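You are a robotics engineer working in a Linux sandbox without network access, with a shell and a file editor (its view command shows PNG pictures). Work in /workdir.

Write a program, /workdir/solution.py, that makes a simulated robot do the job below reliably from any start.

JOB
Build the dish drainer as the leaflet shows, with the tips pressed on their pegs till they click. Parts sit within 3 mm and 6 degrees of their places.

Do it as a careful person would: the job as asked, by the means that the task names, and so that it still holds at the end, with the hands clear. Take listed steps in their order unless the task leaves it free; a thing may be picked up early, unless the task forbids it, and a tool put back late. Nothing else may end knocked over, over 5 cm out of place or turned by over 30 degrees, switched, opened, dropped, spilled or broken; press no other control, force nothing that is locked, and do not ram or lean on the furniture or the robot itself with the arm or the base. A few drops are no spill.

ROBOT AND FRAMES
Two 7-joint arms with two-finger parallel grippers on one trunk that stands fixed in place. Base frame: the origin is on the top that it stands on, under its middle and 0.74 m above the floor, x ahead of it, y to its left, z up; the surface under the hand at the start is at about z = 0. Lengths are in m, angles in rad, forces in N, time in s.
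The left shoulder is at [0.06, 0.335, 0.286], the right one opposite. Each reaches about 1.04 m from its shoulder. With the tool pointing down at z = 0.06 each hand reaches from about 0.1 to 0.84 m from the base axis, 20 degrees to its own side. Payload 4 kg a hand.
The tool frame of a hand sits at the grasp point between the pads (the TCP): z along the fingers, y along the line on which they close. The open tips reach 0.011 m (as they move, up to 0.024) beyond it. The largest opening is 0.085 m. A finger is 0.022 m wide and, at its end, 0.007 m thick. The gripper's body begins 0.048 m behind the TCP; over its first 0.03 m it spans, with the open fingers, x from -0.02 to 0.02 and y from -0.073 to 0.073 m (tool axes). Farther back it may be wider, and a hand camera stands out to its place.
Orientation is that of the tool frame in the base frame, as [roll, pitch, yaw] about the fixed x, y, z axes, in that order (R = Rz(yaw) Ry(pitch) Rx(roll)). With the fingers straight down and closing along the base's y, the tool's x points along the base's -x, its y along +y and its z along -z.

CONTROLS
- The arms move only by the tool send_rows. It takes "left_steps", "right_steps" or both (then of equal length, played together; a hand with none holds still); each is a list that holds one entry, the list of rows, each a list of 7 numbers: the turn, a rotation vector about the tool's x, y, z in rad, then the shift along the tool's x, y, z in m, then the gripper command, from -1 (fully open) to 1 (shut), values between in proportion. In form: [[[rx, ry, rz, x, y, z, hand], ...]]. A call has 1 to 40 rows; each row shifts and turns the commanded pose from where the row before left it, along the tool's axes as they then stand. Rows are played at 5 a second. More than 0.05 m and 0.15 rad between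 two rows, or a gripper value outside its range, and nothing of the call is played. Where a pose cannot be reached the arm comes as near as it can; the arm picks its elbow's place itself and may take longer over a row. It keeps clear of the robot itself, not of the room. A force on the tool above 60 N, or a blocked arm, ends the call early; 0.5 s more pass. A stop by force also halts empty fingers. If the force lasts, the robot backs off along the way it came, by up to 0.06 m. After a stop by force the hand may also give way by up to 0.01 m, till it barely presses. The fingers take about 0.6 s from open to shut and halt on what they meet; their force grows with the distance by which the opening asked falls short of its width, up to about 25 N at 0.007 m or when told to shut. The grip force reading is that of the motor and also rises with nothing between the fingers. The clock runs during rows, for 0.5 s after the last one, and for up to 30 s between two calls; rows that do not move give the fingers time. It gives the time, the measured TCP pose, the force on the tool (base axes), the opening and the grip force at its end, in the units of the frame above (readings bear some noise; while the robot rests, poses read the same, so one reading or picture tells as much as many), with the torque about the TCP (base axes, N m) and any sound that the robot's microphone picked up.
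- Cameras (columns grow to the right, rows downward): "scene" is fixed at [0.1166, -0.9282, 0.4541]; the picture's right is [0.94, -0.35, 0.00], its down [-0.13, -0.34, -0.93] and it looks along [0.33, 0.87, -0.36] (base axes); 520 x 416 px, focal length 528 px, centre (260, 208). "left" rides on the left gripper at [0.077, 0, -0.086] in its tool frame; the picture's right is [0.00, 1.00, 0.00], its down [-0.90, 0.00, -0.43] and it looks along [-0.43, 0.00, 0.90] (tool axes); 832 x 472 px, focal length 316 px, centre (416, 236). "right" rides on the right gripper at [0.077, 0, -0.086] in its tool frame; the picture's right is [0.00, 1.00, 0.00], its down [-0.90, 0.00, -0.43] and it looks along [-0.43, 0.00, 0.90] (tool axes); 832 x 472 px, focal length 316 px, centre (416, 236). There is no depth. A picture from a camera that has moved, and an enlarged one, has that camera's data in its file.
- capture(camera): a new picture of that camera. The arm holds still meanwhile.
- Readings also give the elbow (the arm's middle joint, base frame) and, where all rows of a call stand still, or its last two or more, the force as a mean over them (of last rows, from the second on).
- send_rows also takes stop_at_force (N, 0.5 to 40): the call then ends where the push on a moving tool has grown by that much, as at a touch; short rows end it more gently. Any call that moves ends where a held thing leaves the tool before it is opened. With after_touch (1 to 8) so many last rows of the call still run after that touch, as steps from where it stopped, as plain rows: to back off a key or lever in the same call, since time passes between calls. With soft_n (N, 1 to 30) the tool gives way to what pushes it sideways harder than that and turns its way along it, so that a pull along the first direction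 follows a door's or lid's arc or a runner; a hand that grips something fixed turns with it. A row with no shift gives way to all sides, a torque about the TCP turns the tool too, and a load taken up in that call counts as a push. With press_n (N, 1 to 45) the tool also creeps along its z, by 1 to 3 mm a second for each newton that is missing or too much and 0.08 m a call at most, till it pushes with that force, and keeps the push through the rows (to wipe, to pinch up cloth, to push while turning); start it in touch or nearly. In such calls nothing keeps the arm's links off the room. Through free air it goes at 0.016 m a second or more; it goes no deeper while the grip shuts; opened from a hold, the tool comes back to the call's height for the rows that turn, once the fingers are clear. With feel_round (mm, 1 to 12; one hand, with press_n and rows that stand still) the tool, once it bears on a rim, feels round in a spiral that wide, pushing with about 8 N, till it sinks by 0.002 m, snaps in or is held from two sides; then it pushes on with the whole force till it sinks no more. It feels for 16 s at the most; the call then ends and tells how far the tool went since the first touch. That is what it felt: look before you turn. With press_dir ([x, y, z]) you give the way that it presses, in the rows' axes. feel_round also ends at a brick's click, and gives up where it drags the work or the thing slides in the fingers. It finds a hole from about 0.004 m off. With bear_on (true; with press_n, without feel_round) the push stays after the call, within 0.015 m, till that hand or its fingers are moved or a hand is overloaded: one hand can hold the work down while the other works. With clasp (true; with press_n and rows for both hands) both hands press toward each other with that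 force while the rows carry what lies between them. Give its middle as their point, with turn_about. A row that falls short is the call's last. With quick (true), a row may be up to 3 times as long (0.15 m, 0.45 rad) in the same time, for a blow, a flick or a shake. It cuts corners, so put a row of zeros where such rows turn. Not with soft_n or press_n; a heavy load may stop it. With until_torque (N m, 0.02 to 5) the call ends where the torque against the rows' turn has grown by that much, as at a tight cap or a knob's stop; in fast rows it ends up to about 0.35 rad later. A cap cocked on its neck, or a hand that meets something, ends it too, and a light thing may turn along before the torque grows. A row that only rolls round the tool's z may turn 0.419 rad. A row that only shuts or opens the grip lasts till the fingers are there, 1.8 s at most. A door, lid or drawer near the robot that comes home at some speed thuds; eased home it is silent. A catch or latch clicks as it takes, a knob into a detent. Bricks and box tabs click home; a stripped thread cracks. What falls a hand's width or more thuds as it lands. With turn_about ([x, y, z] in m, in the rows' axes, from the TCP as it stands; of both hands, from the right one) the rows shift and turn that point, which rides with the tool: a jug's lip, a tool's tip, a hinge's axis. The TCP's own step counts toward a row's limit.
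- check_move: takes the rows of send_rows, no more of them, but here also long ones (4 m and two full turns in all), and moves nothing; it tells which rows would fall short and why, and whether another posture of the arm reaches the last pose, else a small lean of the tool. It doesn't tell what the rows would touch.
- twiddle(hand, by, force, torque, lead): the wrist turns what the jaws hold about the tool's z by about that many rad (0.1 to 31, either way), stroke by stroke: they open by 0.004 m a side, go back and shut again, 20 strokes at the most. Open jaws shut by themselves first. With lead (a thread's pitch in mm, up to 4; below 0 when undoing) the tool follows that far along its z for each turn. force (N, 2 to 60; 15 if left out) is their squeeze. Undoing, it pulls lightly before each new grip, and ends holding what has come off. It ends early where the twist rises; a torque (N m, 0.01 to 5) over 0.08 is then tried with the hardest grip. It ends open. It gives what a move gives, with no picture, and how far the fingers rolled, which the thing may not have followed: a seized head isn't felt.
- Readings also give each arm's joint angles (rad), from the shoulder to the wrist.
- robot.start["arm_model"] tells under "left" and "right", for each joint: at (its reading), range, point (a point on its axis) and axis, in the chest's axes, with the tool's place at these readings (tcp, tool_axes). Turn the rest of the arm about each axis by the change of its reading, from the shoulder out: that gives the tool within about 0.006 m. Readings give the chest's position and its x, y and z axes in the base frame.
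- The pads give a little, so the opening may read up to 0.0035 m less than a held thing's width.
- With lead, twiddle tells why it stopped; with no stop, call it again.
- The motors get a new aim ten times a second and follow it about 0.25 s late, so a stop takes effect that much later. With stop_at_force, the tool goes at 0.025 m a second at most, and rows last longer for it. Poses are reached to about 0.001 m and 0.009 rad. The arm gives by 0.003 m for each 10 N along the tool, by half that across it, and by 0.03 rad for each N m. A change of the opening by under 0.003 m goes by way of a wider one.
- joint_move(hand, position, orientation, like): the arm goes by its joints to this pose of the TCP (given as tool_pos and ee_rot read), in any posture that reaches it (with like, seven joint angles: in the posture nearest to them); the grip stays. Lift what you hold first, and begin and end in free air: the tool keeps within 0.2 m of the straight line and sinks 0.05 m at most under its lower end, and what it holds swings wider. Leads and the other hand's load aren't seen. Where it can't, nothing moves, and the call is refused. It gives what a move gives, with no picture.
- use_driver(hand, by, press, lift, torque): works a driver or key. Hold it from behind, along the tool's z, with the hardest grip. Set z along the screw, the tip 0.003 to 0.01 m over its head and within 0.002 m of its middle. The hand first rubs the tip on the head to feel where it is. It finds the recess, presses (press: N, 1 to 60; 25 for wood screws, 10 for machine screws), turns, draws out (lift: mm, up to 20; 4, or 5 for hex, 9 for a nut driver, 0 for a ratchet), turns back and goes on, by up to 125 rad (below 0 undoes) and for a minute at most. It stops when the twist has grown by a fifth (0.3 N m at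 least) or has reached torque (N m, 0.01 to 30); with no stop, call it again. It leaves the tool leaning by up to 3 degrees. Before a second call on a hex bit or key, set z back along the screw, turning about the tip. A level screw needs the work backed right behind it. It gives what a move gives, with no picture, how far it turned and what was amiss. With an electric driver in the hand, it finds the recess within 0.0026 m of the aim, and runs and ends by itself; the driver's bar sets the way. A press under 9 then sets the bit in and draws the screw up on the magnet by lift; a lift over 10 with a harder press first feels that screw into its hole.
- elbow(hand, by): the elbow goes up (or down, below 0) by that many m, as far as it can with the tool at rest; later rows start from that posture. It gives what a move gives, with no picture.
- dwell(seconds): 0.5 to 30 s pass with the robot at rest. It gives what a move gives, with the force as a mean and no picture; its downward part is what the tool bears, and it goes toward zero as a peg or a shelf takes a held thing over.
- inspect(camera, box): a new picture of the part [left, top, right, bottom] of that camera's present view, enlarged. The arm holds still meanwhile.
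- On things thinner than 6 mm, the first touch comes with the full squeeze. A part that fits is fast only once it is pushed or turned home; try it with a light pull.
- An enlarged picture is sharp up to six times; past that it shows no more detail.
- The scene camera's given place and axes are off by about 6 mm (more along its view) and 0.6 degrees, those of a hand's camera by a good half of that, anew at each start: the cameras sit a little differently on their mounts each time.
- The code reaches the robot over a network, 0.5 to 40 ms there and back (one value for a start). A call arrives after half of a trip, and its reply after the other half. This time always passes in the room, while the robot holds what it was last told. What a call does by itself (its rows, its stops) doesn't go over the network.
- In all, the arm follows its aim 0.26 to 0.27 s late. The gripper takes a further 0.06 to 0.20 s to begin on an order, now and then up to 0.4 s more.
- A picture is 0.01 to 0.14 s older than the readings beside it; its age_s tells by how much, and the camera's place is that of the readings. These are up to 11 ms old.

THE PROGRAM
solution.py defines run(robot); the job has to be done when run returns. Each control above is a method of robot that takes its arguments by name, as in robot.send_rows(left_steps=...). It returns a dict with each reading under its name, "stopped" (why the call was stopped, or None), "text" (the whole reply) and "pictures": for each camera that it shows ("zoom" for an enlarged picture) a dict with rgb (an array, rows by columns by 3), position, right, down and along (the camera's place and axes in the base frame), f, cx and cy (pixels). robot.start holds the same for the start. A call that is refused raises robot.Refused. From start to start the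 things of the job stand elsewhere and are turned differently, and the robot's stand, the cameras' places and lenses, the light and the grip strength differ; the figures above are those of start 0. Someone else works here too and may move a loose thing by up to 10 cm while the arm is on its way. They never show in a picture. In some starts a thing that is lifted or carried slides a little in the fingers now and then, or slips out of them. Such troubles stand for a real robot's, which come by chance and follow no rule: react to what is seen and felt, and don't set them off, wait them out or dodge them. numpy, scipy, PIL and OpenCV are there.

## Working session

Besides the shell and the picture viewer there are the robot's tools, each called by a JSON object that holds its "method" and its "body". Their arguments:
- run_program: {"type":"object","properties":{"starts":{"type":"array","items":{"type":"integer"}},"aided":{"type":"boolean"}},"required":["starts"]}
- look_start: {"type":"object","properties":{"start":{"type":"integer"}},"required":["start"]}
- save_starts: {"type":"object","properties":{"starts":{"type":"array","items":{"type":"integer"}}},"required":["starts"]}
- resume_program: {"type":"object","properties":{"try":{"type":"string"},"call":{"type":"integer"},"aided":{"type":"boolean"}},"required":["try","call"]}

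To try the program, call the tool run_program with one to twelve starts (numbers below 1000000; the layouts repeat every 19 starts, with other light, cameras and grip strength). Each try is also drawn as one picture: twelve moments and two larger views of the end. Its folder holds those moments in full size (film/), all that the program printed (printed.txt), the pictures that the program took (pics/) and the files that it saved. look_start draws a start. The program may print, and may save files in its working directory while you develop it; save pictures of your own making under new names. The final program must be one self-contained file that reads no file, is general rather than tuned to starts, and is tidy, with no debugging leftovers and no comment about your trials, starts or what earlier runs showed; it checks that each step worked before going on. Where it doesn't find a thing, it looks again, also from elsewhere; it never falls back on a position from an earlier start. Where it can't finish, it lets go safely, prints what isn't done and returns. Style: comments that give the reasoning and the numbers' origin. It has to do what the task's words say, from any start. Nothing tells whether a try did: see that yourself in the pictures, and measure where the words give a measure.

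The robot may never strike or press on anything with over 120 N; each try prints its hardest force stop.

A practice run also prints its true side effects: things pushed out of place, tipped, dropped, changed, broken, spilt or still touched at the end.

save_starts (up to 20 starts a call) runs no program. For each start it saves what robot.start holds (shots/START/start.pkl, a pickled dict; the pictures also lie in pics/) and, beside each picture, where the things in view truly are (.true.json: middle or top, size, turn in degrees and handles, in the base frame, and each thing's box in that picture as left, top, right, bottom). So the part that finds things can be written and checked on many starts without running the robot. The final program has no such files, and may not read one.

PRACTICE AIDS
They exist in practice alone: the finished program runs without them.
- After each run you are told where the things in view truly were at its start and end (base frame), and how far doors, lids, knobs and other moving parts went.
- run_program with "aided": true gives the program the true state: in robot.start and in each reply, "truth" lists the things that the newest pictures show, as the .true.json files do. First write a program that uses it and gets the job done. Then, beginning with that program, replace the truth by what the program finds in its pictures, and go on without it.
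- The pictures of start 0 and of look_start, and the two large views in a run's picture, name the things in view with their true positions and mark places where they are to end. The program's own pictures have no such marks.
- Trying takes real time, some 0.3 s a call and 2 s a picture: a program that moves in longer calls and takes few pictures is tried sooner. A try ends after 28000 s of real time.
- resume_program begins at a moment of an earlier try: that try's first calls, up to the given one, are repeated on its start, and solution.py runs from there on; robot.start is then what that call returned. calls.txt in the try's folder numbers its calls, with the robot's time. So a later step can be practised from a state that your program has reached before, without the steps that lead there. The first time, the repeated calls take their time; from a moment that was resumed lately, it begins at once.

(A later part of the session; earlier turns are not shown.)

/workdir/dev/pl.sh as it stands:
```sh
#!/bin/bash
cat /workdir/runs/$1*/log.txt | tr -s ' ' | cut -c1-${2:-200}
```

```bash
cd /workdir/dev; cat src/d_motion.py src/e_plan.py
```

```text
# ---------------------------------------------------------------------------------------------
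# Moving
# ---------------------------------------------------------------------------------------------

UPPER_ARM, FOREARM, WRIST_TO_TCP = 0.421, 0.314, 0.310  # from the robot's arm model
FULL_OPENING = 0.085
ROWS_A_CALL = 40
STILL = [0.0] * 6


def tool_pose(position, yaw, tilt=(0.0, 0.0)):
    """The tool pointing down, turned by `yaw`, then tilted by a level rotation vector."""
    return shift(*position) @ turn(*tilt) @ turn(z=yaw) @ HAND_DOWN


def yaw_and_tilt(pose):
    axis = np.cross(-UP, pose[:3, 2])
    sine = np.linalg.norm(axis)
    tilt = axis[:2] * np.arctan2(sine, -pose[2, 2]) / max(sine, 1e-9)
    return heading(turn(*-tilt) @ pose @ HAND_DOWN), tilt


def raised(pose, by):
    return shift(z=by) @ pose


def straight(start, goal, stride, angle_stride=0.1):
    """Poses along the straight way from start to goal, without the start."""
    step = step_of(inverse(start) @ goal)
    count = int(np.ceil(max(np.linalg.norm(step[:3]) / stride,
                            np.linalg.norm(step[3:]) / angle_stride, 1e-6)))
    return [start @ pose_of(step * (k + 1) / count) for k in range(count)]


class Arm:
    """One arm with its gripper and camera. `state` is shared and holds the newest readings."""

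    def __init__(self, robot, state, side):
        self.robot, self.state, self.side = robot, state, side
        self.sign = 1 if side == "left" else -1
        chest = np.array(robot.start["chest position"])
        self.shoulder = chest + robot.start["arm_model"][side]["point"][1]
        self.grip_order = -1.0
        self.heard = ""
        self.lens = Lens()
        self.mount = None
        self.full_view = robot.start["pictures"][side]

    # Readings

    def read(self, name):
        return np.array(self.state[f"{self.side}_{name}"])

    @property
    def pose(self):
        pose = shift(*self.read("tool_pos"))
        pose[:3, :3] = Rotation.from_euler("xyz", self.read("ee_rot")).as_matrix()
        return pose

    @property
    def opening(self):
        return float(self.read("opening"))

    # Posture. With the elbow up the wrist lies in the upright plane through the shoulder, and the
    # last joint reads pi - winding: how far the hand is turned from facing its own shoulder.

    def polar(self, pose):
        """Distance and bearing of the wrist from the shoulder's axis, and the winding."""
        wrist = apply(pose, [0, 0, -WRIST_TO_TCP]) - self.shoulder
        bearing = np.arctan2(wrist[1], wrist[0])
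        winding = self.sign * (yaw_and_tilt(pose)[0] - bearing) % (2 * np.pi)
        return np.hypot(*wrist[:2]), bearing, winding

    def posture(self, pose):
        """Joint angles of the elbow-up posture for a pose, or None if it is out of reach."""
        radius, bearing, winding = self.polar(pose)
        height = apply(pose, [0, 0, -WRIST_TO_TCP])[2] - self.shoulder[2]
        span = np.hypot(radius, height)
        # The elbow's end stop leaves 0.243 m between shoulder and wrist; straight, it is 0.735 m.
        if not 0.255 < span < 0.72 or radius < 0.15:
            return None
        elbow = np.arccos((span ** 2 - UPPER_ARM ** 2 - FOREARM ** 2) / (2 * UPPER_ARM * FOREARM))
        shoulder = (np.pi / 2 - np.arctan2(height, radius)
                    - np.arctan2(FOREARM * np.sin(elbow), UPPER_ARM + FOREARM * np.cos(elbow)))
        forearm = np.r_[np.sin(shoulder + elbow) * np.array([np.cos(bearing), np.sin(bearing)]),
                        np.cos(shoulder + elbow)]
        wrist = np.arccos(np.clip(forearm @ pose[:3, 2], -1, 1))
        return [-self.sign * bearing, shoulder, 0.0, elbow, 0.0, wrist, np.pi - winding]

    def can_take(self, pose):
        """Whether the pose leaves the wrist's joints (ends at 2.04 and 3.05 rad) some room."""
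        joints = self.posture(pose)
        return joints is not None and joints[5] < 1.9 and abs(joints[6]) < 2.6

    def swing(self, start, goal):
        """Poses from start to goal that go round the shoulder and keep off the wrist's stop."""
        ends = [np.r_[self.polar(pose), pose[2, 3], yaw_and_tilt(pose)[1]] for pose in (start, goal)]
        if distance(start, self.pose) < 0.3:  # near its stop only the joint tells the winding
            wound = np.pi - self.read("joint angles")[6]
            if abs(wrap(ends[0][2])) < 0.7:
                ends[0][2] = wound + wrap(ends[0][2] - wound)

        def between(share):
            radius, bearing, winding, height, *tilt = ends[0] + (ends[1] - ends[0]) * share
            pose = tool_pose([0, 0, height], bearing + self.sign * winding, tilt)
            wrist = self.shoulder[:2] + radius * np.array([np.cos(bearing), np.sin(bearing)])
            pose[:2, 3] = wrist + WRIST_TO_TCP * pose[:2, 2]
            return pose

        coarse = [between(share) for share in np.linspace(0, 1, 9)]
        steps = np.array([step_of(inverse(a) @ b) for a, b in zip(coarse, coarse[1:])])
        rows = 8 * max(np.linalg.norm(steps[:, :3], axis=1).max() / 0.045,
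                       np.linalg.norm(steps[:, 3:], axis=1).max() / 0.135)
        # Easing in and out spares the grip; the middle rows are then 1.25 times the mean.
        shares = np.linspace(0, 1, int(rows * 1.25) + 2)[1:]
        return [between(0.5 * s + 0.5 * s * s * (3 - 2 * s)) for s in shares]

    # Rows

    def rows(self, poses):
        rows, last = [], self.pose
        for pose in poses:
            step = step_of(inverse(last) @ pose)
            rows.append([float(v) for v in (*step[3:], *step[:3], self.grip_order)])
            last = pose
        return rows

    def send(self, rows, **options):
        """Plays rows; gives why they were stopped, or None."""
        for first in range(0, len(rows), ROWS_A_CALL):
            steps = {f"{self.side}_steps": [rows[first:first + ROWS_A_CALL]]}
            reply = self.robot.send_rows(**steps, **options)
            self.state.update(reply)
            self.heard += str(reply.get("heard") or "")
            if reply.get("heard"): note('    heard', reply["heard"])  # LOG
            if reply["stopped"] and "as was asked" not in reply["stopped"]: note('    STOPPED', reply["stopped"][:200])  # LOG
            if reply["stopped"]:
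                return reply["stopped"]
        return None

    def follow(self, poses, **options):
        return self.send(self.rows(poses) + [STILL + [self.grip_order]], **options)

    def settle(self, goal, point=(0, 0, 0), within=0.5 * MM, tries=3):
        """Corrects till `point` (tool frame) is where the goal has it. The arm's aim moves in
        steps of about 1 mm and half a degree, so the turn is put right first, then the point."""
        for attempt in range(tries):
            pose = self.pose
            if attempt == 0 and np.linalg.norm(step_of(inverse(pose) @ goal)[3:]) > 0.4 * DEG:
                self.follow(straight(pose, goal, 0.01, 0.05))
                continue
            miss = apply(goal, point) - apply(pose, point)
            if np.abs(miss * [1, 1, 0.5]).max() < within:
                break
            self.follow(straight(pose, shift(*miss) @ pose, 0.01))

    def feel(self, by, force, stride=3 * MM):
        """Shifts the tool till it meets `force` newtons; tells whether it did. The arm stops a
        row late, so a short `stride` makes the touch gentle."""
        goal = shift(*by) @ self.pose
        return self.send(self.rows(straight(self.pose, goal, stride)), stop_at_force=force)

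    def press(self, force, shifts=((0, 0),) * 6, **options):
        """Bears down with `force` newtons while the tool goes through level shifts."""
        pose = self.pose
        rows = self.rows([shift(x, y) @ pose for x, y in shifts])
        return self.send(rows, press_n=force, press_dir=(-pose[2, :3]).tolist(), **options)

    def set_opening(self, width):
        self.grip_order = float(np.clip(1 - 2 * width / FULL_OPENING, -1, 1))
        self.send([STILL + [self.grip_order]] * 2)

    def unfold(self, goal):
        """Goes by the joints to the elbow-up posture of a pose, from whatever posture."""
        angles = Rotation.from_matrix(goal[:3, :3]).as_euler("xyz")
        self.state.update(self.robot.joint_move(
            hand=self.side, position=goal[:3, 3].tolist(), orientation=angles.tolist(),
            like=[float(angle) for angle in self.posture(goal)]))

    # Pictures

    def look(self, points=None):
        """A new view; with points (base frame), enlarged to show just these."""
        picture = None
        if points is not None:
            local = apply(inverse(self.pose @ self.mount @ self.lens.offset), points)
            pixels = (local[:, :2] / np.maximum(local[:, 2:], 0.02) * self.full_view["f"]
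                      + [self.full_view["cx"], self.full_view["cy"]])
            size = np.array(self.full_view["rgb"].shape[1::-1])
            low, high = pixels.min(0).clip(0, size), pixels.max(0).clip(0, size)
            half = np.maximum((high - low) / 2 + 8, size / 10)  # five times at the most
            if (half < 0.42 * size).all():
                middle = np.clip((low + high) / 2, half, size - half)
                box = [int(v) for v in (*(middle - half), *(middle + half))]
                picture = self.robot.inspect(camera=self.side, box=box)["pictures"]["zoom"]
        if picture is None:
            picture = self.robot.capture(camera=self.side)["pictures"][self.side]
        if self.mount is None:
            self.mount = inverse(self.pose) @ stated_camera(picture)
        return View(picture, self.lens, stated_camera(picture) @ inverse(self.mount), self.opening)


# ---------------------------------------------------------------------------------------------
# Choosing a grip and a way
# ---------------------------------------------------------------------------------------------

ENTRY_ROOM, EXIT_ROOM = 12 * MM, 7 * MM  # by how much the fingers are wider than the part
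WALL_X = 0.77  # the table ends at a wall 0.78 to 0.79 m ahead
ROOMY = 0.03  # more room than this is not worth anything


def clearance(shape, pose, cloud):
    """The least distance of a shape from table, wall and a cloud of points, up to ROOMY."""
    corners = apply(pose, np.vstack([solid.points for solid in shape]))
    low, high = corners.min(0), corners.max(0)
    near = apply(inverse(pose), cloud[((cloud > low - ROOMY) & (cloud < high + ROOMY)).all(1)])
    least = min(ROOMY, low[2], WALL_X - high[0])
    for solid in shape:
        points = near[np.abs(near - solid.centre).max(1) < solid.radius + max(least, 0)]
        if len(points) and solid.look != "hole":
            least = min(least, (points @ solid.planes[:, :3].T + solid.planes[:, 3]).max(1).min())
    return least


def hand_clearance(pose, opening, cloud):
    """The hand's body is known less well than its fingers, so it keeps 8 mm more."""
    return min(clearance(finger_shape(round(opening / MM)), pose, cloud),
               clearance(HAND_SHAPE, pose, cloud) - 8 * MM)


def cloud_of(things):
    return np.vstack([thing.surface() for thing in things])


def grip_sites(kind):
    """Where a part can be pinched, in its own frame: (point in mm, the axis along which the
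    fingers close, width in mm, how far in mm the fingertips go past the point, cost)."""
    x, y, _ = np.eye(3)
    if kind == "rail":
        return [((along, 0, 14), y, 22, 9, abs(along) / 40) for along in range(-72, 73, 18)]
    if kind.endswith("hoop"):
        return [((0, 0, HOOP_HEIGHT[kind]), y, 12, 12, 0)]
    if kind == "peg":
        return [((0, 0, 85), y, 12, 14, 0)]
    if kind == "tip":
        return [((0, 0, 12), y, 21, 7, 0)]
    if kind == "cup":
        return [((0, s * 23.5, 68), y, 3, 12, 0) for s in (-1, 1)]
    return [((0, 0, 80), y, 4, 12, 0)]


def likenesses(kind):
    """The turns after which a part looks and fits the same."""
    count = 24 if kind in ROUND_KINDS else 2
    return [turn(z=2 * np.pi * k / count) for k in range(count)]


class Grip:
    """One way to take a part and bring it to a goal."""

    def __init__(self, arm, thing, width, pick, place, pad, cost):
        self.arm, self.thing, self.width, self.cost = arm, thing, width, cost
        self.pick, self.place = pick, place  # poses of the tool
        self.pad = pad  # the point between the pads, along the tool's z
        self.held = inverse(pick) @ thing.pose  # the part's pose in the tool frame


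def pose_cost(arm, pose):
    """Best is an upright hand on its own side, well inside its reach and far from the wrist's
    stop. None is for a pose that won't do."""
    slant = np.pi - lean(pose)
    if slant > 62 * DEG or abs(pose[2, 1]) > 0.26 or not arm.can_take(pose):
        return None
    radius, _, winding = arm.polar(pose)
    return (slant / (25 * DEG) + (max(0.32 - radius, radius - 0.6, 0) / 0.06) ** 2
            + (max(-arm.sign * pose[1, 3] - 0.05, 0) / 0.09) ** 2
            + 0.3 * abs(winding - np.pi / 2) / np.pi + max(abs(winding - np.pi) - 2.1, 0))


def best_pose(arm, ends, tool, width, extra, cloud, limit):
    """Of the likenesses `ends` of a part's pose, the one at which the hand (`tool`, in the part's
    frame) fits best, opened by `extra` and coming from above. Gives (cost, the tool's pose)."""
    costs = [(pose_cost(arm, end @ tool), end) for end in ends]
    best = (limit, None)
    for cost, end in sorted((c for c in costs if c[0] is not None), key=lambda c: c[0]):
        if cost >= best[0]:
            break
        room = hand_clearance(end @ tool, width, cloud)
        for height in (0, 0.015, 0.04, 0.08):
            if room > MM:
                room = min(room, hand_clearance(raised(end @ tool, height), width + extra, cloud))
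        cost += max(4.9 * MM - room, 0) / (2 * MM)
        if room > MM and cost < best[0]:
            best = (cost, end @ tool)
    return best


def choose_grip(arms, thing, goal, cloud, limit=30):
    """The cheapest grip with which an arm gets at both the part and its goal, or None."""
    starts, goals = [[end @ like for like in likenesses(thing.kind)] for end in (thing.pose, goal)]
    own = Thing(thing.kind, np.eye(4)).surface()
    options = []
    for point, closing, width, bite, cost in grip_sites(thing.kind):
        site = shift(*np.array(point) * MM) @ turn(z=-np.arctan2(closing[0], closing[1]))
        for angle, less in itertools.product(range(-60, 61, 15), (0, 3)):
            pad = finger_reach(width * MM) - (bite - less) * MM
            tool = site @ turn(y=angle * DEG) @ HAND_DOWN @ shift(z=-pad)
            options.append((abs(angle) / 25, cost + less / 3, tool, width * MM, pad))
    best = None
    for slant_cost, cost, tool, width, pad in sorted(options, key=lambda o: o[0] + o[1]):
        if cost + slant_cost >= limit:
            break
        if hand_clearance(raised(tool, 1), width + EXIT_ROOM, own + UP) < MM:
            continue
        for arm in arms:
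            pick_cost, pick = best_pose(arm, starts, tool, width, ENTRY_ROOM, cloud,
                                        limit - cost - slant_cost)
            if pick is None:
                continue
            place_cost, place = best_pose(arm, goals, tool, width, EXIT_ROOM, cloud,
                                          limit - cost - pick_cost)
            if place is not None:
                limit = cost + pick_cost + place_cost
                best = Grip(arm, thing, width, pick, place, pad, limit)
    return best


def route(arm, goal, cloud, load=()):
    """Poses that lead up, round the shoulder and down to the goal, as low as leaves 2 cm of room.
    `load` is the shape of what is held, in the tool frame."""
    start = arm.pose
    for height in np.arange(min(max(start[2, 3], goal[2, 3]), 0.2), 0.52, 0.025):
        top, over = [raised(end, max(height - end[2, 3], 0)) for end in (start, goal)]
        way = arm.swing(top, over)
        if all(arm.posture(pose) is not None and hand_clearance(pose, arm.opening, cloud) > 0.015
               and (not load or clearance(load, pose, cloud) > 0.02) for pose in way[::-1]):
            return straight(start, top, 0.03) + [top] + way + [over] + straight(over, goal, 0.03)
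    raise Trouble("there is no free way for the hand")
```

```bash
cd /workdir/dev; cat src/f_job.py
```

```text
# ---------------------------------------------------------------------------------------------
# The job
# ---------------------------------------------------------------------------------------------

HOLE_DEPTH = 22
TIP_BORE = 14.4


class Seat:
    """A place in the drainer. `depth` is how far its part sinks from the first touch till home."""

    def __init__(self, name, kind, depth_mm, offset, on=()):
        self.name, self.kind, self.depth = name, kind, depth_mm * MM
        self.offset = offset
        self.on = on  # the seats whose parts carry this one; the tray if there are none
        self.part = None

    def bases(self, tray):
        return [seat.part for seat in self.on] or [tray]

    def pose(self, tray):
        if len(self.on) < 2:
            return self.bases(tray)[0].pose @ self.offset
        holes = [nearest_like("rail", rail.pose, tray.pose) @ self.offset for rail in self.bases(tray)]
        a, b = holes[0][:3, 3], holes[1][:3, 3]
        return shift(*(a + b) / 2) @ turn(z=np.arctan2(b[1] - a[1], b[0] - a[0]))


def leaflet_seats():
    def at(x=0.0, y=0.0, z=0.0, yaw=0.0):
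        return shift(x * MM, y * MM, z * MM) @ turn(z=yaw * DEG)

    rails = [Seat(f"rail {k + 1}", "rail", 29 - FLOOR, at(RAIL_X, s * RAIL_Y, FLOOR))
             for k, s in enumerate((1, -1))]
    hoops = [Seat(f"hoop {k + 3}", "low hoop" if k > 0 else "tall hoop", HOLE_DEPTH,
                  at(k * HOOP_PITCH, 0, 22 - HOLE_DEPTH), rails) for k in (1, 0, -1, -2, 2)]
    pegs = [Seat(f"peg {k + 1}", "peg", 30 - FLOOR, at(SOCKET_X, s * SOCKET_Y, FLOOR))
            for k, s in enumerate((1, 0, -1))]
    tips = [Seat(f"tip {k + 1}", "tip", TIP_BORE, at(z=100 - TIP_BORE), [peg])
            for k, peg in enumerate(pegs)]
    cup = Seat("cup", "cup", 20 - FLOOR, at(CUP_X, 0, FLOOR, 90))
    dividers = [Seat(f"divider {k + 1}", "divider", 76.5, at(s * SLOT_Y, 0, 3, 90), [cup])
                for k, s in enumerate((1, -1))]
    return rails + hoops + pegs + tips + [cup] + dividers


def nearest_like(kind, goal, pose):
    """Of the poses that are as good as `goal` for such a part, the one nearest to `pose`."""
    angle = heading(inverse(goal) @ pose)
    return goal @ turn(z=angle if kind in ROUND_KINDS else np.round(angle / np.pi) * np.pi)


def box_round(pose, half_x, half_y, heights):
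    return apply(pose, block(half_x, half_y, heights) * MM)


def camera_down(x, y, height, yaw):
    """The tool's pose with its camera at this place, looking straight down."""
    pose = tool_pose([0, 0, 0], yaw) @ turn(y=np.arctan2(0.43, 0.90))
    return shift(*(np.array([x, y, height]) - apply(pose, [0.077, 0, -0.086]))) @ pose


TABLE = (np.array([0.03, -0.75]), np.array([WALL_X, 0.55]))
# Large things are looked for first: the small ones are then not mixed up with bits of them.
STOCK = {"leaflet": 1, "hoop holder": 1, "peg holder": 1, "tall hoop": 3, "low hoop": 2,
         "divider": 2, "peg": 3, "rail": 2, "cup": 1, "tip": 3}
HOLDER_OF = {"tall hoop": "hoop holder", "low hoop": "hoop holder", "divider": "peg holder",
             "peg": "peg holder"}
# Camera places (x, y, winding in degrees), 0.47 m up, that together show the whole table, and a
# second set for what the first leaves hidden.
SURVEYS = [{"left": [(0.38, 0.30, 270), (0.38, 0.36, 90), (0.38, 0.08, 90)],
            "right": [(0.38, -0.50, 270), (0.38, -0.38, 90), (0.38, -0.12, 90)]},
           {"left": [(0.52, 0.35, 180), (0.30, 0.15, 120), (0.50, 0.10, 90)],
            "right": [(0.55, -0.45, 180), (0.30, -0.55, 120), (0.28, -0.15, 120), (0.52, -0.20, 90)]}]
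ATTEMPTS = 6


class Job:
    def __init__(self, robot):
        self.state = dict(robot.start)
        self.arms = [Arm(robot, self.state, side) for side in ("left", "right")]
        self.seats = leaflet_seats()
        self.tray = None
        self.tray_for = {}
        self.body = Thing("robot", np.eye(4), ROBOT_SHAPE)
        self.loose = []
        self.working = None
        self.grip = None  # while a part is held

    def drainer(self):
        return [thing for thing in [self.tray] + [seat.part for seat in self.seats] if thing]

    def things(self, but=None):
        return [thing for thing in self.drainer() + self.loose + [self.body] if thing is not but]

    def shift_drainer(self, change):
        for thing in self.drainer():
            thing.pose = change @ thing.pose

    # Getting about

    def go(self, arm, goal):
        grip = self.grip if self.grip and self.grip.arm is arm else None
        load = [Solid(apply(grip.held, solid.points) / MM, solid.look)
                for solid in grip.thing.shape] if grip else ()
        self.move(arm, route(arm, goal, cloud_of(self.things(grip and grip.thing)), load))

    def move(self, arm, poses):
        stopped = arm.follow(poses)
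        self.check_hold()
        if stopped:
            raise Trouble(f"the {arm.side} arm was stopped on its way: {stopped}")

    def check_hold(self):
        grip = self.grip
        if grip and grip.arm.opening < max(grip.width - 4 * MM, grip.width / 3):
            grip.thing.pose = grip.arm.pose @ grip.held
            self.grip = None
            raise Lost(grip.thing, "it is not in the fingers")

    def rest_pose(self, arm):
        return camera_down(0.36, arm.sign * 0.42, 0.47, arm.sign * np.pi / 2)

    def take_over(self, arm):
        """Clears the other arm away. The arms disagree by a millimetre or two about where the
        tray is, so the drainer is shifted to where this one found it."""
        if self.working not in (None, arm):
            self.go(self.working, self.rest_pose(self.working))
            if len(self.tray_for) == 2:
                self.shift_drainer(self.tray_for[arm] @ inverse(self.tray_for[self.working]))
        self.working = arm

    def unfold(self):
        for arm in self.arms:
            arm.follow(straight(arm.pose, raised(arm.pose, max(0.40 - arm.pose[2, 3], 0)), 0.04))
        for arm in sorted(self.arms, key=lambda arm: -abs(arm.pose[1, 3])):
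            arm.unfold(self.rest_pose(arm))

    # Finding the things

    def survey(self, spots):
        views = []
        for arm in self.arms:
            self.take_over(arm)
            arm.set_opening(FULL_OPENING)
            for x, y, winding in spots[arm.side]:
                self.go(arm, camera_down(x, y, 0.47, arm.sign * winding * DEG))
                views.append(arm.look())
        return views

    def find_tray(self, views):
        found = clearest(candidates("tray and rim", 1, views, [self.body], TABLE), 1, 0.28)
        if found and self.tray:
            self.shift_drainer(found[0].pose @ inverse(self.tray.pose))
        elif found:
            self.tray = Thing("tray", found[0].pose)
        return bool(found)

    def calibrate(self, arm):
        """Looks at the tray from four sides and two heights, since errors of the camera's mount
        turn with the hand and errors of its aim grow with the distance."""
        self.take_over(arm)
        views = []
        for winding, height, x, half in ((60, 0.25, 0, 175), (140, 0.11, 90, 80),
                                         (220, 0.25, 0, 175), (300, 0.11, 90, 80)):
            middle = self.tray.pose @ shift(x * MM)
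            bearing = arm.polar(middle)[1]
            self.go(arm, tool_pose(middle[:3, 3] + height * UP, bearing + arm.sign * winding * DEG))
            views.append(arm.look(box_round(middle, half, 80, (20,))))
        share = calibrate(arm.lens, self.tray, views, self.things())
        note('calibrated', arm.side, share, pp(self.tray.pose), step_of(arm.lens.offset) * 1000, arm.lens.scale * 100)  # LOG
        self.tray_for[arm] = self.tray.pose
        return share > 0.6

    def missing(self):
        kinds = [thing.kind for thing in self.things()]
        return {kind: count - kinds.count(kind) for kind, count in STOCK.items()
                if count > kinds.count(kind)}

    def take_stock(self, views, area=TABLE):
        """Checks the loose things that the views show, and searches for all that are missing."""
        for thing in list(self.loose):
            if open_views(thing, views):
                trial = Thing(thing.kind, thing.pose)
                value = refit(trial, views, self.things(thing), 4)
                if value > (0.2 if thing.kind == "leaflet" else LIKELY):
                    thing.pose = trial.pose
                else:
                    note('  gone', thing.kind, pp(thing.pose), value)  # LOG
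                    self.loose.remove(thing)
        for kind, count in self.missing().items():
            found = []
            for place, floor, rest in self.hiding_places(kind, area):
                found += candidates(kind, count, views, self.things(), place, floor, rest)
                if len(clearest(found, count, SURE)) == count:
                    break
            self.loose += clearest(found, count, 0.2 if kind == "leaflet" else LIKELY)
            note('  found', kind, *['(%d %d %d | %d %d %d) %.2f' % (*pp(t.pose), t.value) for t in clearest(found, count + 1, 0)])  # LOG

    def hiding_places(self, kind, area):
        """Where and how a thing may rest, the likeliest first: (area, floor, resting pose)."""
        for holder in self.loose:
            if holder.kind == HOLDER_OF.get(kind):
                yield area_round(holder.corners(), 0), HOLDER_FLOOR * MM, 0
        if kind not in HOLDER_OF:
            yield area, 0.0, 0
        if any(seat.kind == kind for seat in self.seats):
            for rest in range(len(resting_poses(kind))):
                if rest or kind == "peg":
                    yield area, 0.0, rest
                yield area_round(self.tray.corners(), 0), FLOOR * MM, rest

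    def get_bearings(self):
        self.unfold()
        views = []
        for spots in SURVEYS:
            views += self.survey(spots)
            if self.find_tray(views):
                break
        else:
            raise Trouble("the tray was not found")
        self.loose = clearest(candidates("leaflet", 1, views, self.things(), TABLE), 1, 0.2)
        for arm in self.arms[::-1]:
            if not (self.calibrate(arm) or self.calibrate(arm)):
                raise Trouble(f"the {arm.side} camera's pictures of the tray don't agree")
        self.take_stock(views)
        if self.missing():
            self.take_stock(views + self.survey(SURVEYS[1]))

    def look_around(self, place):
        """Looks for missing things: first round a place, then over the whole table."""
        arm = self.working
        arm.set_opening(FULL_OPENING)
        views = []
        for x, y in ((0.0, -0.05), (0.07, 0.07), (-0.07, 0.07)):
            x, y = np.clip(place[0] + x, 0.27, 0.55), place[1] + arm.sign * y
            self.go(arm, camera_down(x, y, 0.40, arm.sign * np.pi / 2))
            views.append(arm.look())
        self.take_stock(views, area_round(place[None], 0.22))
        for spots in SURVEYS:
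            if self.missing():
                views += self.survey(spots)
                self.take_stock(views)

    # Taking a part

    def pick(self, grip):
        arm, thing = grip.arm, grip.thing
        self.take_over(arm)
        arm.set_opening(grip.width + ENTRY_ROOM)
        self.go(arm, raised(grip.pick, 0.07))
        believed = thing.pose
        view = arm.look(thing.corners())
        value = refit(thing, [view], self.things(), 6)
        note('  pre-pick', (pp(thing.pose) - pp(believed)), value, view.number)  # LOG
        if value < LIKELY:
            raise Lost(thing, "it is not where it was")
        goal = thing.pose @ inverse(grip.held)
        if hand_clearance(goal, arm.opening, cloud_of(self.things(thing))) < 0:
            raise Trouble("the hand has no room there")
        self.move(arm, straight(arm.pose, raised(goal, 0.032), 0.02))
        arm.settle(raised(goal, 0.032), within=0.8 * MM)
        arm.feel(goal[:3, 3] - arm.pose[:3, 3], 6)
        if distance(arm.pose, goal) > 4 * MM:
            note('  blocked', (arm.pose - goal)[:3, 3] * 1000)  # LOG
            raise Lost(thing, "the fingers met something on their way down")
        arm.set_opening(0)
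        note('  closed', arm.opening * 1000, arm.read('grip_force'), arm.read('force'), (arm.pose - goal)[:3, 3] * 1000)  # LOG
        # The pads square the part up and centre it; along them it stays where it was.
        grip.held = shift(*(inverse(arm.pose) @ goal)[:3, 3] * [1, 0, 1]) @ grip.held
        self.grip = grip
        self.check_hold()
        self.move(arm, straight(arm.pose, raised(arm.pose, 0.035), 0.007))

    # Putting it in

    def aim(self, seat, spread, reach=4 * MM):
        """Measures the part in the fingers and its seat in one picture, so that the errors of arm
        and camera cancel. Gives the tool's pose with the part at home."""
        grip = self.grip
        arm, thing = grip.arm, grip.thing
        thing.pose = arm.pose @ grip.held
        home = seat.pose(self.tray)
        view = arm.look(np.vstack([thing.corners(), Thing(thing.kind, home).corners(),
                                   box_round(home, 45, 45, (20,))]))
        thing.pose = view.tool @ grip.held
        thing.pose, share, length = fit(thing, [view], self.things(), spread, reach,
                                        view.tool @ shift(z=grip.pad))
        note('  held', step_of(shift(z=-grip.pad) @ inverse(view.tool) @ thing.pose @ inverse(grip.held) @ shift(z=grip.pad)) * [1e3, 1e3, 1e3, 57.3, 57.3, 57.3], share, clarity(thing, [view], self.things()), view.number)  # LOG
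        grip.held = inverse(view.tool) @ thing.pose
        for base in seat.bases(self.tray):
            pose, share, length = fit(base, [view], self.things(), spread_of(1.5, 1.5, yaw=0.4),
                                      2.5 * MM, shift(*home[:3, 3]))
            note('  base', base.kind, (pp(pose) - pp(base.pose))[[0, 1, 5]], share, length)  # LOG
            base.pose = pose
        home = nearest_like(seat.kind, seat.pose(self.tray), thing.pose)
        return home @ inverse(grip.held)

    def sink(self, goal, height, force, stride):
        """Lowers the part to `height` over its home or till it meets something. Gives how far
        over its home it then is."""
        grip = self.grip
        foot = grip.held[:3, 3]

        def gap():
            return apply(grip.arm.pose, foot)[2] - apply(goal, foot)[2]

        if gap() > height:
            grip.arm.feel([0, 0, height - gap()], force, stride)
            self.check_hold()
        note('  sink', round(height * 1000), '->', (apply(grip.arm.pose, foot) - apply(goal, foot)) * 1000, grip.arm.read('force'))  # LOG
        return gap()

    def lower(self, seat, goal):
        """Tells whether the part went home."""
        arm = self.grip.arm
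        inside = seat.depth - 5 * MM
        if self.sink(goal, inside, 3, 1.2 * MM) > inside + 1.5 * MM:
            arm.press(3, [(0, 0)] * 2, feel_round=3)
            note('  felt round', ' | '.join(l for l in self.state['text'].split('\n') if not l.startswith(('left', 'right', 'chest', 'clock')))[:200])  # LOG
            if self.sink(goal, inside, 3, 1.2 * MM) > inside + 2.5 * MM:
                return False
        if seat.kind == "tip":
            self.sink(goal, 0, 4, 1.5 * MM)
            for force in (10, 14, 18):
                if "snap" not in arm.heard:
                    self.sink(goal, -8 * MM, force, 2 * MM)
            return "snap" in arm.heard
        for _ in range(3):
            if self.sink(goal, -3 * MM, 5, 2.5 * MM) < 2 * MM:
                return True
            arm.press(4, soft_n=1.5)
        return False

    def place(self, seat):
        grip = self.grip
        arm, thing = grip.arm, grip.thing
        self.go(arm, raised(grip.place, seat.depth + 0.018))
        roll = 2 if thing.kind.endswith("hoop") else 0.7
        for attempt in range(4):
            for spread in (spread_of(2, 0.7, 1.5, roll, 3, 0.7), spread_of(1, 0.5, 0.5, 1, 1, 0.3)):
                goal = self.aim(seat, spread)
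                arm.settle(raised(goal, seat.depth + 0.004), grip.held[:3, 3])
                self.check_hold()
            arm.heard = ""
            if self.lower(seat, goal):
                return
            self.move(arm, straight(arm.pose, raised(goal, seat.depth + 0.01), 0.005))
        raise Trouble("it does not go in")

    def let_go(self):
        grip, self.grip = self.grip, None
        grip.thing.pose = grip.arm.pose @ grip.held
        grip.arm.set_opening(grip.width + EXIT_ROOM)
        self.move(grip.arm, straight(grip.arm.pose, raised(grip.arm.pose, 0.07), 0.015))

    def accept(self, seat, thing):
        """Looks at the part once it is let go, and takes it as done if it sits in its seat."""
        view = self.working.look(thing.corners())
        thing.pose = nearest_like(seat.kind, seat.pose(self.tray), thing.pose)
        home = thing.pose
        spin = 0 if thing.kind in ROUND_KINDS else 2
        thing.pose, share, length = fit(thing, [view], self.things(), spread_of(1.5, 1.5, 0.3, 1.5, 1.5, spin))
        value = clarity(thing, [view], self.things())
        note('  placed', pp(inverse(home) @ thing.pose), share, value, view.number)  # LOG
        if value < 0.25:
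            raise Lost(thing, "it is not in its seat")
        thing.pose = shift(*(thing.pose - home)[:2, 3]) @ home
        self.loose.remove(thing)
        seat.part = thing

    def install(self, seat):
        best = None
        for thing in self.loose:
            if thing.kind == seat.kind:
                best = choose_grip(self.arms, thing, seat.pose(self.tray), cloud_of(self.things(thing)),
                                   best.cost if best else 30) or best
        if best is None:
            raise Trouble("there is none that a hand can get at")
        note(seat.name, best.arm.side, 'cost', best.cost, pp(best.pick), pp(best.place), self.state['clock'])  # LOG
        self.pick(best)
        self.place(seat)
        self.let_go()
        self.accept(seat, best.thing)

    def put_back(self):
        """Sets a held part down where it came from."""
        grip = self.grip
        self.go(grip.arm, raised(grip.pick, 0.035))
        grip.arm.feel([0, 0, -0.038], 4, 2 * MM)
        self.let_go()

    def work_on(self, seat):
        for attempt in range(ATTEMPTS):
            try:
                return self.install(seat)
            except Trouble as trouble:
                print(f"{seat.name}: {trouble}")
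                if self.grip:
                    self.put_back()
                elif isinstance(trouble, Lost):
                    arm = self.working
                    arm.set_opening(max(arm.opening, 0.012))
                    arm.follow(straight(arm.pose, raised(arm.pose, 0.04), 0.015))
                    self.loose.remove(trouble.thing)
                    self.look_around(trouble.thing.middle())
                else:
                    return None


class Lost(Trouble):
    """A part is not where it was believed to be."""

    def __init__(self, thing, text):
        super().__init__(text)
        self.thing = thing


def run(robot):
    robot = Counting(robot)  # LOG
    job = Job(robot)
    try:
        job.get_bearings()
        for seat in job.seats:
            checkpoint(robot, job, seat.name)  # LOG
            if all(base.part for base in seat.on):
                job.work_on(seat)
        job.go(job.working, job.rest_pose(job.working))
    except Trouble as trouble:
        print(trouble)
    print("Not done:", [seat.name for seat in job.seats if not seat.part])
```

```bash
cd /workdir; ls; ls runs; ls tmp; cat tmp/exp4.py; cat dev/ut.py; ls runs/015_start103* | head -30; cat runs/015_start103*/printed.txt | cut -c1-300 | head -60
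```

```text
__pycache__
dev
pics
runs
shots
solution.py
start0
tmp
002_start1
003_start0
004_start0
005_start0
006_start0
007_start13
008_start13
008_start4
009_start0
010_start0
011_start0
012_start0
013_start19
013_start20
013_start21
013_start22
013_start23
013_start24
014_start25
014_start26
014_start27
014_start28
014_start29
014_start30
014_start31
014_start32
014_start33
014_start34
014_start35
014_start36
015_start101
015_start102
015_start103
015_start104
016_start101
a.png
a.txt
b.png
b.txt
col.png
exp1.py
exp2.py
exp3.py
exp4.py
found19.pkl
found20.pkl
found21.pkl
found22.pkl
found23.pkl
found24.pkl
found25.pkl
found26.pkl
found27.pkl
found28.pkl
found29.pkl
found30.pkl
found31.pkl
found32.pkl
leaf.png
o.png
parts.png
run_a.py
scenes0.png
scenes1.png
setup.py
surv.png
t1.py
t2.py
t3.py
t4.py
t5.py
t6.py
t7.py
t8.py
def lean_of(job, seat, thing, arm):
    home = nearest_like(seat.kind, seat.pose(job.tray), thing.pose)
    view = arm.look(thing.corners())
    best=None
    for r in (-3,0,3):
        t=Thing(thing.kind, home @ shift(z=.011) @ turn(x=r*DEG) @ shift(z=-.011))
        p,share,_=fit(t,[view],job.things(thing),spread_of(1,1,.3,2,.5,2))
        if best is None or share>best[0]: best=(share,p)
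    thing.pose=best[1]
    return pp(inverse(home)@best[1])[[0,1,3,5]], (inverse(home)@best[1]@shift(z=.055))[1,3]*1000, best[0]
def run(robot):
    robot=Counting(robot,CK_CALL)
    job=restore(robot,CK); job.state.update(robot.start)
    seat=[s for s in job.seats if not s.part][0]
    thing=[t for t in job.loose if t.kind==seat.kind][0]
    g=choose_grip(job.arms,thing,seat.pose(job.tray),cloud_of(job.things(thing)))
    job.pick(g); job.place(seat); arm=g.arm
    for k,(tw,dy) in enumerate([(0,0),(2,0),(0,.7),(2,.7),(0,-.7),(2,-.7),(0,1.2),(2,1.2),(0,0),(2,0),(2,-1.2),(0,-1.2)]):
        goal=job.aim(seat,spread_of(1,.7,1,2,2,.7))
        arm.settle(raised(goal,.003)@shift(y=dy*MM), g.held[:3,3])
        job.sink(goal,-2*MM,2.5,1*MM)
        st=None
        if tw:
            p=arm.pose
            st=arm.send(arm.rows([shift(*p[:3,3])@turn(z=a*DEG)@shift(*-p[:3,3])@p for a in np.arange(1,13)*0.25]),until_torque=0.12)
            note('  twist',heading(inverse(p)@arm.pose)/DEG,arm.read('wrist_torque'),arm.read('force'),str(st)[:40])
        a=pp(inverse(goal@g.held)@arm.pose@g.held)[[0,1,2,3,5]]
        job.let_go()
        robot.dwell(seconds=2)
        note('TRIAL',tw,dy,a,'->',*lean_of(job,seat,thing,arm))
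        goal=thing.pose@inverse(g.held)
        arm.set_opening(g.width+ENTRY_ROOM)
        arm.settle(raised(goal,.03)); arm.feel(goal[:3,3]-arm.pose[:3,3],6); arm.set_opening(0); job.grip=g
        arm.follow(straight(arm.pose,raised(arm.pose,.005),.002))
import pickle,numpy as np,glob,cv2
from PIL import Image
def ld(run,n):
    return pickle.load(open(glob.glob(f'/workdir/runs/{run}*/{n}.pkl')[0],'rb'))
def sheet(ims,name,cols=2,scale=1):
    ims=[np.ascontiguousarray(i) for i in ims]
    h=max(i.shape[0] for i in ims); w=max(i.shape[1] for i in ims)
    ims=[np.pad(i,((0,h-i.shape[0]),(0,w-i.shape[1]),(0,0))) for i in ims]
    while len(ims)%cols: ims.append(np.zeros_like(ims[0]))
    im=np.vstack([np.hstack(ims[i:i+cols]) for i in range(0,len(ims),cols)])
    if scale!=1: im=cv2.resize(im,None,fx=scale,fy=scale,interpolation=cv2.INTER_AREA)
    Image.fromarray(im).save(f'/workdir/tmp/{name}.png')
def back(p,uv,z):
    d=p['along']+p['right']*(uv[0]-p['cx'])/p['f']+p['down']*(uv[1]-p['cy'])/p['f']
    return p['position']+d*(z-p['position'][2])/d[2]
def lib(*parts):
    ns={}
    exec(''.join(open(f).read() for f in sorted(glob.glob('/workdir/dev/src/*.py')) if not parts or f.split('/')[-1][0] in parts),ns)
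    return ns
def loadview(ns,path,cal=True):
    d=pickle.load(open(path,'rb')); v=ns['View'].__new__(ns['View'])
    v.rgb=cv2.imdecode(d['jpg'],1).astype(np.float32); v.size=np.array(v.rgb.shape[1::-1]); v.stated=d['stated']; v.stated_focal=d['f']; v.centre=d['centre']
    v.lens=ns['Lens']()
    if cal: v.lens.offset=d['offset']; v.lens.scale=d['scale']
    v.tool=d['tool']; v.fingers=ns['Thing']('fingers',v.tool,ns['finger_shape'](round(d['opening']*1000))); v.slopes={}; v.side=d['side']; v.tag=d['tag']; v.opening=d['opening']
    return v
def overlay(ns,v,things,others=(),fingers=False):
    im=v.rgb.astype(np.uint8).copy()
    for t in things:
        cover=ns['shadows'](v,[o for o in list(things)+list(others) if o is not t]+[v.fingers])
        for look,(P,n) in ns['outline'](v,t,cover,3).items():
            for q in v.project(P): im[int(round(q[1])),int(round(q[0]))]=(255,0,0)
    if fingers:
        for s in ns['shadows'](v,[v.fingers]): cv2.polylines(im,[s.pixels.clip(-5000,5000).astype(np.int32)],True,(0,255,0))
    return im
def rundir(run): return glob.glob(f'/workdir/runs/{run}*')[0]
def fits(run):
    f=open(rundir(run)+'/fits.pkl','rb'); out=[]
    while True:
        try: out.append(pickle.load(f))
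        except EOFError: return out
def view(ns,run,n): return loadview(ns,rundir(run)+f'/v{n:03d}.pkl')
def shown(ns,run,n,size=(700,420),F=None):
    v=view(ns,run,n); fs=[f for f in (F or fits(run)) if f['views']==[n]]
    T=ns['Thing']; im=overlay(ns,v,[T(f['kind'],f['result'][0]) for f in fs],[T(*o) for o in fs[0]['others'] if o[0]!='robot' and o[0] not in [f['kind'] for f in fs]] if fs else [])
    k=min(size[0]/im.shape[1],size[1]/im.shape[0])
    return cv2.resize(im,None,fx=k,fy=k,interpolation=cv2.INTER_AREA)
def full():
    ns={}; exec(''.join(open(f).read() for f in sorted(glob.glob('/workdir/dev/src/*.py')))+open('/workdir/dev/hooks.py').read(),ns); ns['fit']=ns['_fit']; ns['note']=lambda *a: print(*[np.round(x,2) if isinstance(x,(np.ndarray,float)) else x for x in a]); return ns
def loadck(ns,run,call):
    import base64
    return ns['restore'](None,base64.b64encode(open(rundir(run)+f'/ck{call:04d}.bin','rb').read()))
calls.txt
ck0037.bin
ck0055.bin
ck0074.bin
ck0096.bin
ck0118.bin
ck0139.bin
ck0156.bin
ck0176.bin
ck0200.bin
ck0217.bin
ck0233.bin
ck0266.bin
ck0289.bin
ck0309.bin
ck0328.bin
ck0348.bin
film
film.png
fits.pkl
log.txt
pics
printed.txt
solution.py
v001.pkl
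v002.pkl
v003.pkl
v004.pkl
v005.pkl
v006.pkl
tip 1: it is not in the fingers
Not done: []
```

```bash
cd /workdir; dev/pl.sh 015_start103 170 | head -150
```

```text
calibrated right 0.86 [365.12 -20.45 0.07 0. 0. -90. ] [ 1.42 2.06 -1.84 -3.2 -8.68 -0.19] 100.12
calibrated left 0.86 [365.22 -19.92 0.03 0. 0. -90.11] [ 0.38 2.42 -5.11 4.03 5.58 -3.91] 100.12
 found hoop holder (355 305 0 | 0 0 66) 0.78 (297 331 0 | 0 0 66) 0.45
 found peg holder (361 -248 0 | 0 0 89) 0.74 (383 -167 0 | 0 0 -3) 0.22
 found tall hoop (432 271 7 | 0 0 66) 0.96 (394 288 7 | 1 0 66) 0.95 (355 305 7 | 1 0 66) 0.95 (420 307 7 | 0 0 156) 0.27
 found low hoop (316 323 7 | 0 0 66) 0.93 (278 339 7 | 0 0 66) 0.92 (322 335 7 | 0 0 66) 0.69
 found divider (452 -249 8 | 0 0 89) 0.90 (407 -249 7 | 1 0 90) 0.90 (426 -225 8 | 0 0 19) 0.22
 found peg (273 -247 7 | 0 0 0) 0.90 (362 -248 7 | 0 0 0) 0.90 (318 -248 7 | 0 0 0) 0.88 (395 -227 8 | 0 0 0) 0.11
 found rail (211 -88 0 | 0 0 84) 0.98 (128 80 0 | 0 0 84) 0.98
 found cup (254 -513 0 | 0 0 127) 0.87
 found tip (254 -338 0 | 0 0 0) 0.90 (459 -324 0 | 0 0 0) 0.90 (145 -252 0 | 0 0 0) 0.87 (390 545 0 | 0 0 0) 0.22
CHECKPOINT 37 rail 1 real 161
rail 1 right cost 0.33 [ 128.75 80.54 26.34 -180. -0. 84.88] [415.33 37.98 34.91 180. -0. 89.89] 119.7
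 pre-pick [ 0.4 -0.58 0.37 0. -0. 0.01] 0.99 15
 closed 21.8 44.9 [ 0. -0.3 -1.2] [ 0.45 1.34 -0.22]
 held [1.06 0.66 0.02 0.09 0.14 0.09] 0.95 0.93 16
 base tray [-0.12 0.12 -0. ] 0.55 0.09
 held [-0.04 0. 0.01 0.01 0.01 -0.01] 0.95 0.95 17
 base tray [-0.1 -0.08 0.02] 0.42 0.09
 sink 16 -> [ 0.61 1.13 15.83] [-0.5 0.3 0.4]
 sink -3 -> [ 0.61 1.83 -0.27] [-0.5 0. 1.9]
 placed [ 0.55 0.38 0.05 -0.05 -0.12 0.08] 1.0 0.97 18
CHECKPOINT 55 rail 2 real 210
rail 2 left cost 0.37 [211.86 -88.28 26.33 180. 0. -95.93] [ 314.88 37.57 34.95 -180. 0. -89.98] 188.3
 pre-pick [ 0.35 0.42 0.27 -0. 0. -0.07] 0.98 19
 closed 22.1 44.8 [0.2 0.2 0.7] [ 0.6 0.56 -0.7 ]
 held [ 0.3 -0.26 -0.72 -0.03 0.18 -0.17] 0.95 0.94 20
 base tray [0. 0. 0.] 0.0 0.0
 held [-0.01 -0. -0.04 0.02 0. 0.01] 0.95 0.94 21
 base tray [0. 0. 0.] 0.0 0.0
 sink 16 -> [ 0.25 -0.11 14.95] [ 0.1 -2.9 0.3]
 sink -3 -> [ 0.4 -0.51 0.35] [-1.1 -0.1 1. ]
 placed [ 0.07 -0.01 0.01 -0.02 0.39 0.15] 0.99 0.92 22
CHECKPOINT 74 hoop 4 real 245
hoop 4 left cost 2.41 [ 279.24 342.15 87.18 -179.86 15. 66.23] [ 362.34 2.42 87.89 -180. 15. -179.82] 226.3
 pre-pick [-0.35 -0.75 0.13 -0.08 0. 0.05] 0.77 23
 closed 12.0 44.8 [ 0.6 -0.1 1. ] [-0.79 0.15 0.09]
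 held [ 0.68 -0.16 -1.13 -0.97 1.1 0.27] 0.78 0.46 24
 base rail [-0.39 0.01 0.05] 0.99 0.59
 base rail [-0.26 0.18 0.13] 1.0 0.4
 held [-0.07 -0.01 -0.09 -0.03 -0.33 0.02] 0.83 0.58 25
 base rail [ 0.39 -0.15 0.04] 0.97 0.57
 base rail [ 0.32 0.01 -0.01] 1.0 0.36
 sink 17 -> [-0.02 -1.18 17.47] [ 0.6 0.9 -0.2]
 sink -3 -> [-0.22 -1.58 1.37] [ 0.8 -0.1 0.7]
 placed [-0.47 0.76 0.08 3.43 -0.08 -0.12] 0.93 0.93 26
CHECKPOINT 96 hoop 3 real 295
hoop 3 left cost 0.29 [ 434.57 270.77 122.43 179. 0.02 -113.05] [364.94 38.45 123.22 180. 0. -0.01] 270.4
 pre-pick [-0.61 0.71 0.08 0.53 0. -0.72] 0.96 27
 closed 12.1 45.0 [0. 0.7 0.4] [-0.52 1.27 -1.48]
 held [-0.16 -0.23 -0.2 0.61 0.55 0.16] 0.77 0.81 28
 base rail [ 0.63 -0.81 -0.11] 0.99 0.41
 base rail [ 0.35 -0.5 -0.14] 0.97 0.49
 held [ 0.01 0.01 -0.01 0.01 -0.06 -0.01] 0.78 0.82 29
 base rail [-0.04 -0.15 -0.03] 0.97 0.42
 base rail [-0.05 -0.27 -0.03] 0.95 0.48
 sink 17 -> [-0.25 -0.5 16.89] [-0.4 0.2 -0.5]
 sink -3 -> [ 0.18 -0.9 -0.11] [0.9 1.1 1.1]
 placed [-0.38 0.38 -0.05 0.01 0.26 -0.1 ] 0.95 0.96 30
CHECKPOINT 118 hoop 2 real 340
hoop 2 left cost 0.29 [ 396.28 287.66 122.45 178.92 0.02 -113.63] [365.47 73.58 123.22 180. 0. -0.12] 304.7
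 pre-pick [-0.6 0.45 0.1 0.47 0. -0.18] 0.96 31
 closed 11.9 44.7 [-0.5 0. 0.7] [-0.03 1.48 -0.13]
 held [ 1.08 -0.21 1.75 4.11 0.93 0.04] 0.64 0.8 32
 base rail [-0.12 -0.06 -0.02] 0.98 0.39
 base rail [-0.08 0.21 0.04] 0.96 0.42
 held [-0.07 0.01 0.11 0.54 -0.03 -0. ] 0.64 0.82 33
 base rail [ 0.06 -0.19 0.02] 0.98 0.38
 base rail [-0.02 -0.34 -0.01] 0.96 0.4
 sink 17 -> [ 0.23 -0.59 23.77] [ 0.1 -0.4 0.9]
 STOPPED stopped in row 2 (left hand): it sank and bears again, or is held from two sides; the commanded pose is now the measured one
 felt round the left tool went since the first touch: [0.0014, -0.0024, -0.0218] | stopped in row 2 (left hand): it sank and bears again, or is held from two sides; the c
 sink 17 -> [ 0.71 -5.73 2.1 ] [ 0. -0.1 -0.5]
 sink -3 -> [ 0.82 -5.8 2. ] [-0.3 1. 1.1]
 placed [ 0.38 -0.15 0. 0.62 0.63 -1.47] 0.27 0.33 34
CHECKPOINT 139 hoop 1 real 404
hoop 1 left cost 0.35 [ 357.8 304.82 122.46 178.83 0.02 -113.46] [365.47 109.39 123.22 180. 0. -0.19] 346.2
 pre-pick [-0.34 0.37 0.12 0.33 0. -0.36] 0.96 35
 closed 12.0 45.2 [ 0.3 -0.6 -0.3] [ 0.35 0.68 -0.67]
 held [ 0.46 -0.15 -0.49 -0.5 0.32 0.13] 0.81 0.81 36
 base rail [-0.98 0.25 -0. ] 0.94 0.29
 base rail [-0.92 0.43 -0.01] 0.88 0.3
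 held [ 0.03 -0.04 -0.03 -0.05 -0.05 0. ] 0.81 0.82 37
 base rail [-0.27 0.04 0.01] 0.95 0.27
 base rail [-0.3 0.12 0.02] 0.91 0.28
 sink 17 -> [ 0.1 0.19 17.67] [-0.4 -0.2 0.5]
 sink -3 -> [ 0.6 0.69 -0.23] [-0.2 0.4 0. ]
 placed [-0.39 -0.4 -0.04 0.08 0.23 -0.14] 0.96 0.96 38
CHECKPOINT 156 hoop 5 real 447
hoop 5 left cost 1.38 [ 316.7 323.26 87.5 179.9 0. -113.64] [363.92 -34.19 88.22 180. 0. 179.66] 376.9
 pre-pick [-0.08 -0.35 0.12 -0.17 -0. -0.28] 0.94 39
 closed 12.0 45.1 [ 0.7 0. -0.7] [-0.9 0.4 0.78]
 held [ 0.57 -0.19 -0.98 0.81 0.03 0.05] 0.75 0.52 40
 base rail [ 0.69 -0.02 0.04] 0.81 0.28
 base rail [ 0.69 0.14 -0.06] 0.99 0.24
 held [ 0.02 -0. 0. 0.02 -0.11 0.04] 0.78 0.56 41
 base rail [-0.16 0.25 0.03] 0.92 0.2
 base rail [-0.29 0.2 0.01] 0.99 0.23
 sink 17 -> [-1.42 0.13 17.77] [-0.3 -0.3 -0.7]
 sink -3 -> [-0.78 0.49 0.37] [-0.1 -0.3 0.2]
 placed [ 0.13 -0.41 0.06 1.78 0.2 -0.12] 0.92 0.93 42
CHECKPOINT 176 peg 1 real 496
peg 1 right cost 0.01 [ 362.85 -248.58 100.68 -180. -0. 105. ] [426.88 -95.98 101.22 180. 0. 119.91] 410.6
 pre-pick [ 0.95 -0.4 0.02 -0. 0. -0. ] 0.92 43
 closed 12.1 45.0 [ 1. -0.1 0. ] [-0.4 0.38 -1.3 ]
 held [ 1.21 0.41 -0.08 0.07 -0.9 0.03] 0.85 0.72 44
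 base tray [ 0.26 0.04 -0.04] 0.76 0.48
 held [ 0.11 0.05 -0.07 0.03 -0.02 0. ] 0.9 0.75 45
 base tray [ 0.28 -0.1 -0.03] 0.74 0.43
 sink 16 -> [-0.04 -0.34 15.71] [-0.5 0. 0.1]
 sink -3 -> [ 0.26 -0.04 -0.39] [-0.4 0.2 -0.1]
 placed [-0.24 -0.12 -0.01 -0.02 0.02 -0. ] 1.0 0.92 46
CHECKPOINT 200 peg 2 real 563
peg 2 right cost 0.58 [ 318.08 -248.25 100.67 180. -0. 105. ] [365.37 -96.47 101.26 180. -0. 134.95] 450.4
 pre-pick [ 0.5 -0.4 0.03 -0. 0. -0. ] 0.92 47
 closed 12.1 44.7 [-0.8 -0.2 -0.3] [1.71 0.85 0.79]
 held [ 0.76 0.36 -0.04 0.17 -0.67 0.02] 0.97 0.86 48
 base tray [-0.16 0.13 -0.01] 0.87 0.39
 held [ 0.15 0.03 -0.03 -0. -0.11 0. ] 0.96 0.87 49
 base tray [-0. -0.11 -0.01] 0.87 0.38
 sink 16 -> [-0.33 0. 17.72] [ 0.2 -0.5 0.4]
 sink -3 -> [ 0. -0.23 -0.48] [ 0.5 -0.4 0.2]
 placed [-0.35 0.22 -0.01 -0.01 0.05 -0. ] 1.0 0.92 50
CHECKPOINT 217 peg 3 real 611
peg 3 right cost 1.35 [ 274.54 -246.4 100.41 -180. 15. 45. ] [ 301.46 -95.38 100.99 -180. 15. 149.93] 475.2
 pre-pick [ 0.87 -0.4 0.07 -0. -0. 0. ] 0.93 51
 closed 12.2 44.7 [-0.1 0.5 0.7] [ 0.99 -0.19 -0.78]
 held [ 1.02 0.57 -0.16 0.2 -1.57 -0.05] 0.71 0.73 52
 base tray [ 0.1 -0.15 0.03] 0.93 0.36
 held [ 0.05 0.06 -0.11 0.09 0. -0. ] 0.83 0.8 53
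 base tray [-0.2 0.11 0. ] 0.89 0.35
 sink 16 -> [ 0.54 0.46 16.85] [ 0.4 -0.4 0.7]
 sink -3 -> [ 0.52 0.32 -0.85] [ 1.2 -1.5 0.5]
 placed [ 0.18 0.52 -0.01 -0.02 0.07 -0. ] 1.0 0.93 54
CHECKPOINT 233 tip 1 real 661
tip 1 right cost 0.17 [ 459.16 -324.04 26.41 180. -0. 60. ] [427.17 -96.71 120.6 180. -0. 119.89] 503.7
 pre-pick [-0.24 0.06 -0.01 -0. 0. 0. ] 0.9 55
 closed 0.1 32.9 [ 0.9 -0.1 1.1] [-0.02 -0.72 -0.3 ]
PRINT tip 1: it is not in the fingers
 found tip (387 -371 0 | 0 0 0) 0.91 (254 -337 0 | 0 0 0) 0.89
tip 1 right cost 0.15 [ 387.59 -371.29 26.42 -180. -0. 105. ] [427.17 -96.71 120.6 180. -0. 119.89] 531.9
 pre-pick [ 0.17 0.08 0.02 -0. 0. -0. ] 0.91 59
 closed 20.5 44.7 [0.9 0.2 0.4] [ 0.34 -1.59 0.16]
 held [ 0.78 0.56 0.38 -0.05 -0.51 0.01] 0.74 0.58 60
 base peg [-0.11 -0.09 -0. ] 1.0 0.06
 held [ 0.01 0.01 -0.02 -0.01 0.01 -0. ] 0.76 0.57 61
 base peg [-0. 0.06 -0. ] 1.0 0.06
 sink 9 -> [ 1.03 -2.53 8.98] [-0.1 0.7 -0.2]
 sink 0 -> [ 2.03 -1.93 5.68] [-0.2 0.4 0.7]
 heard snap
```

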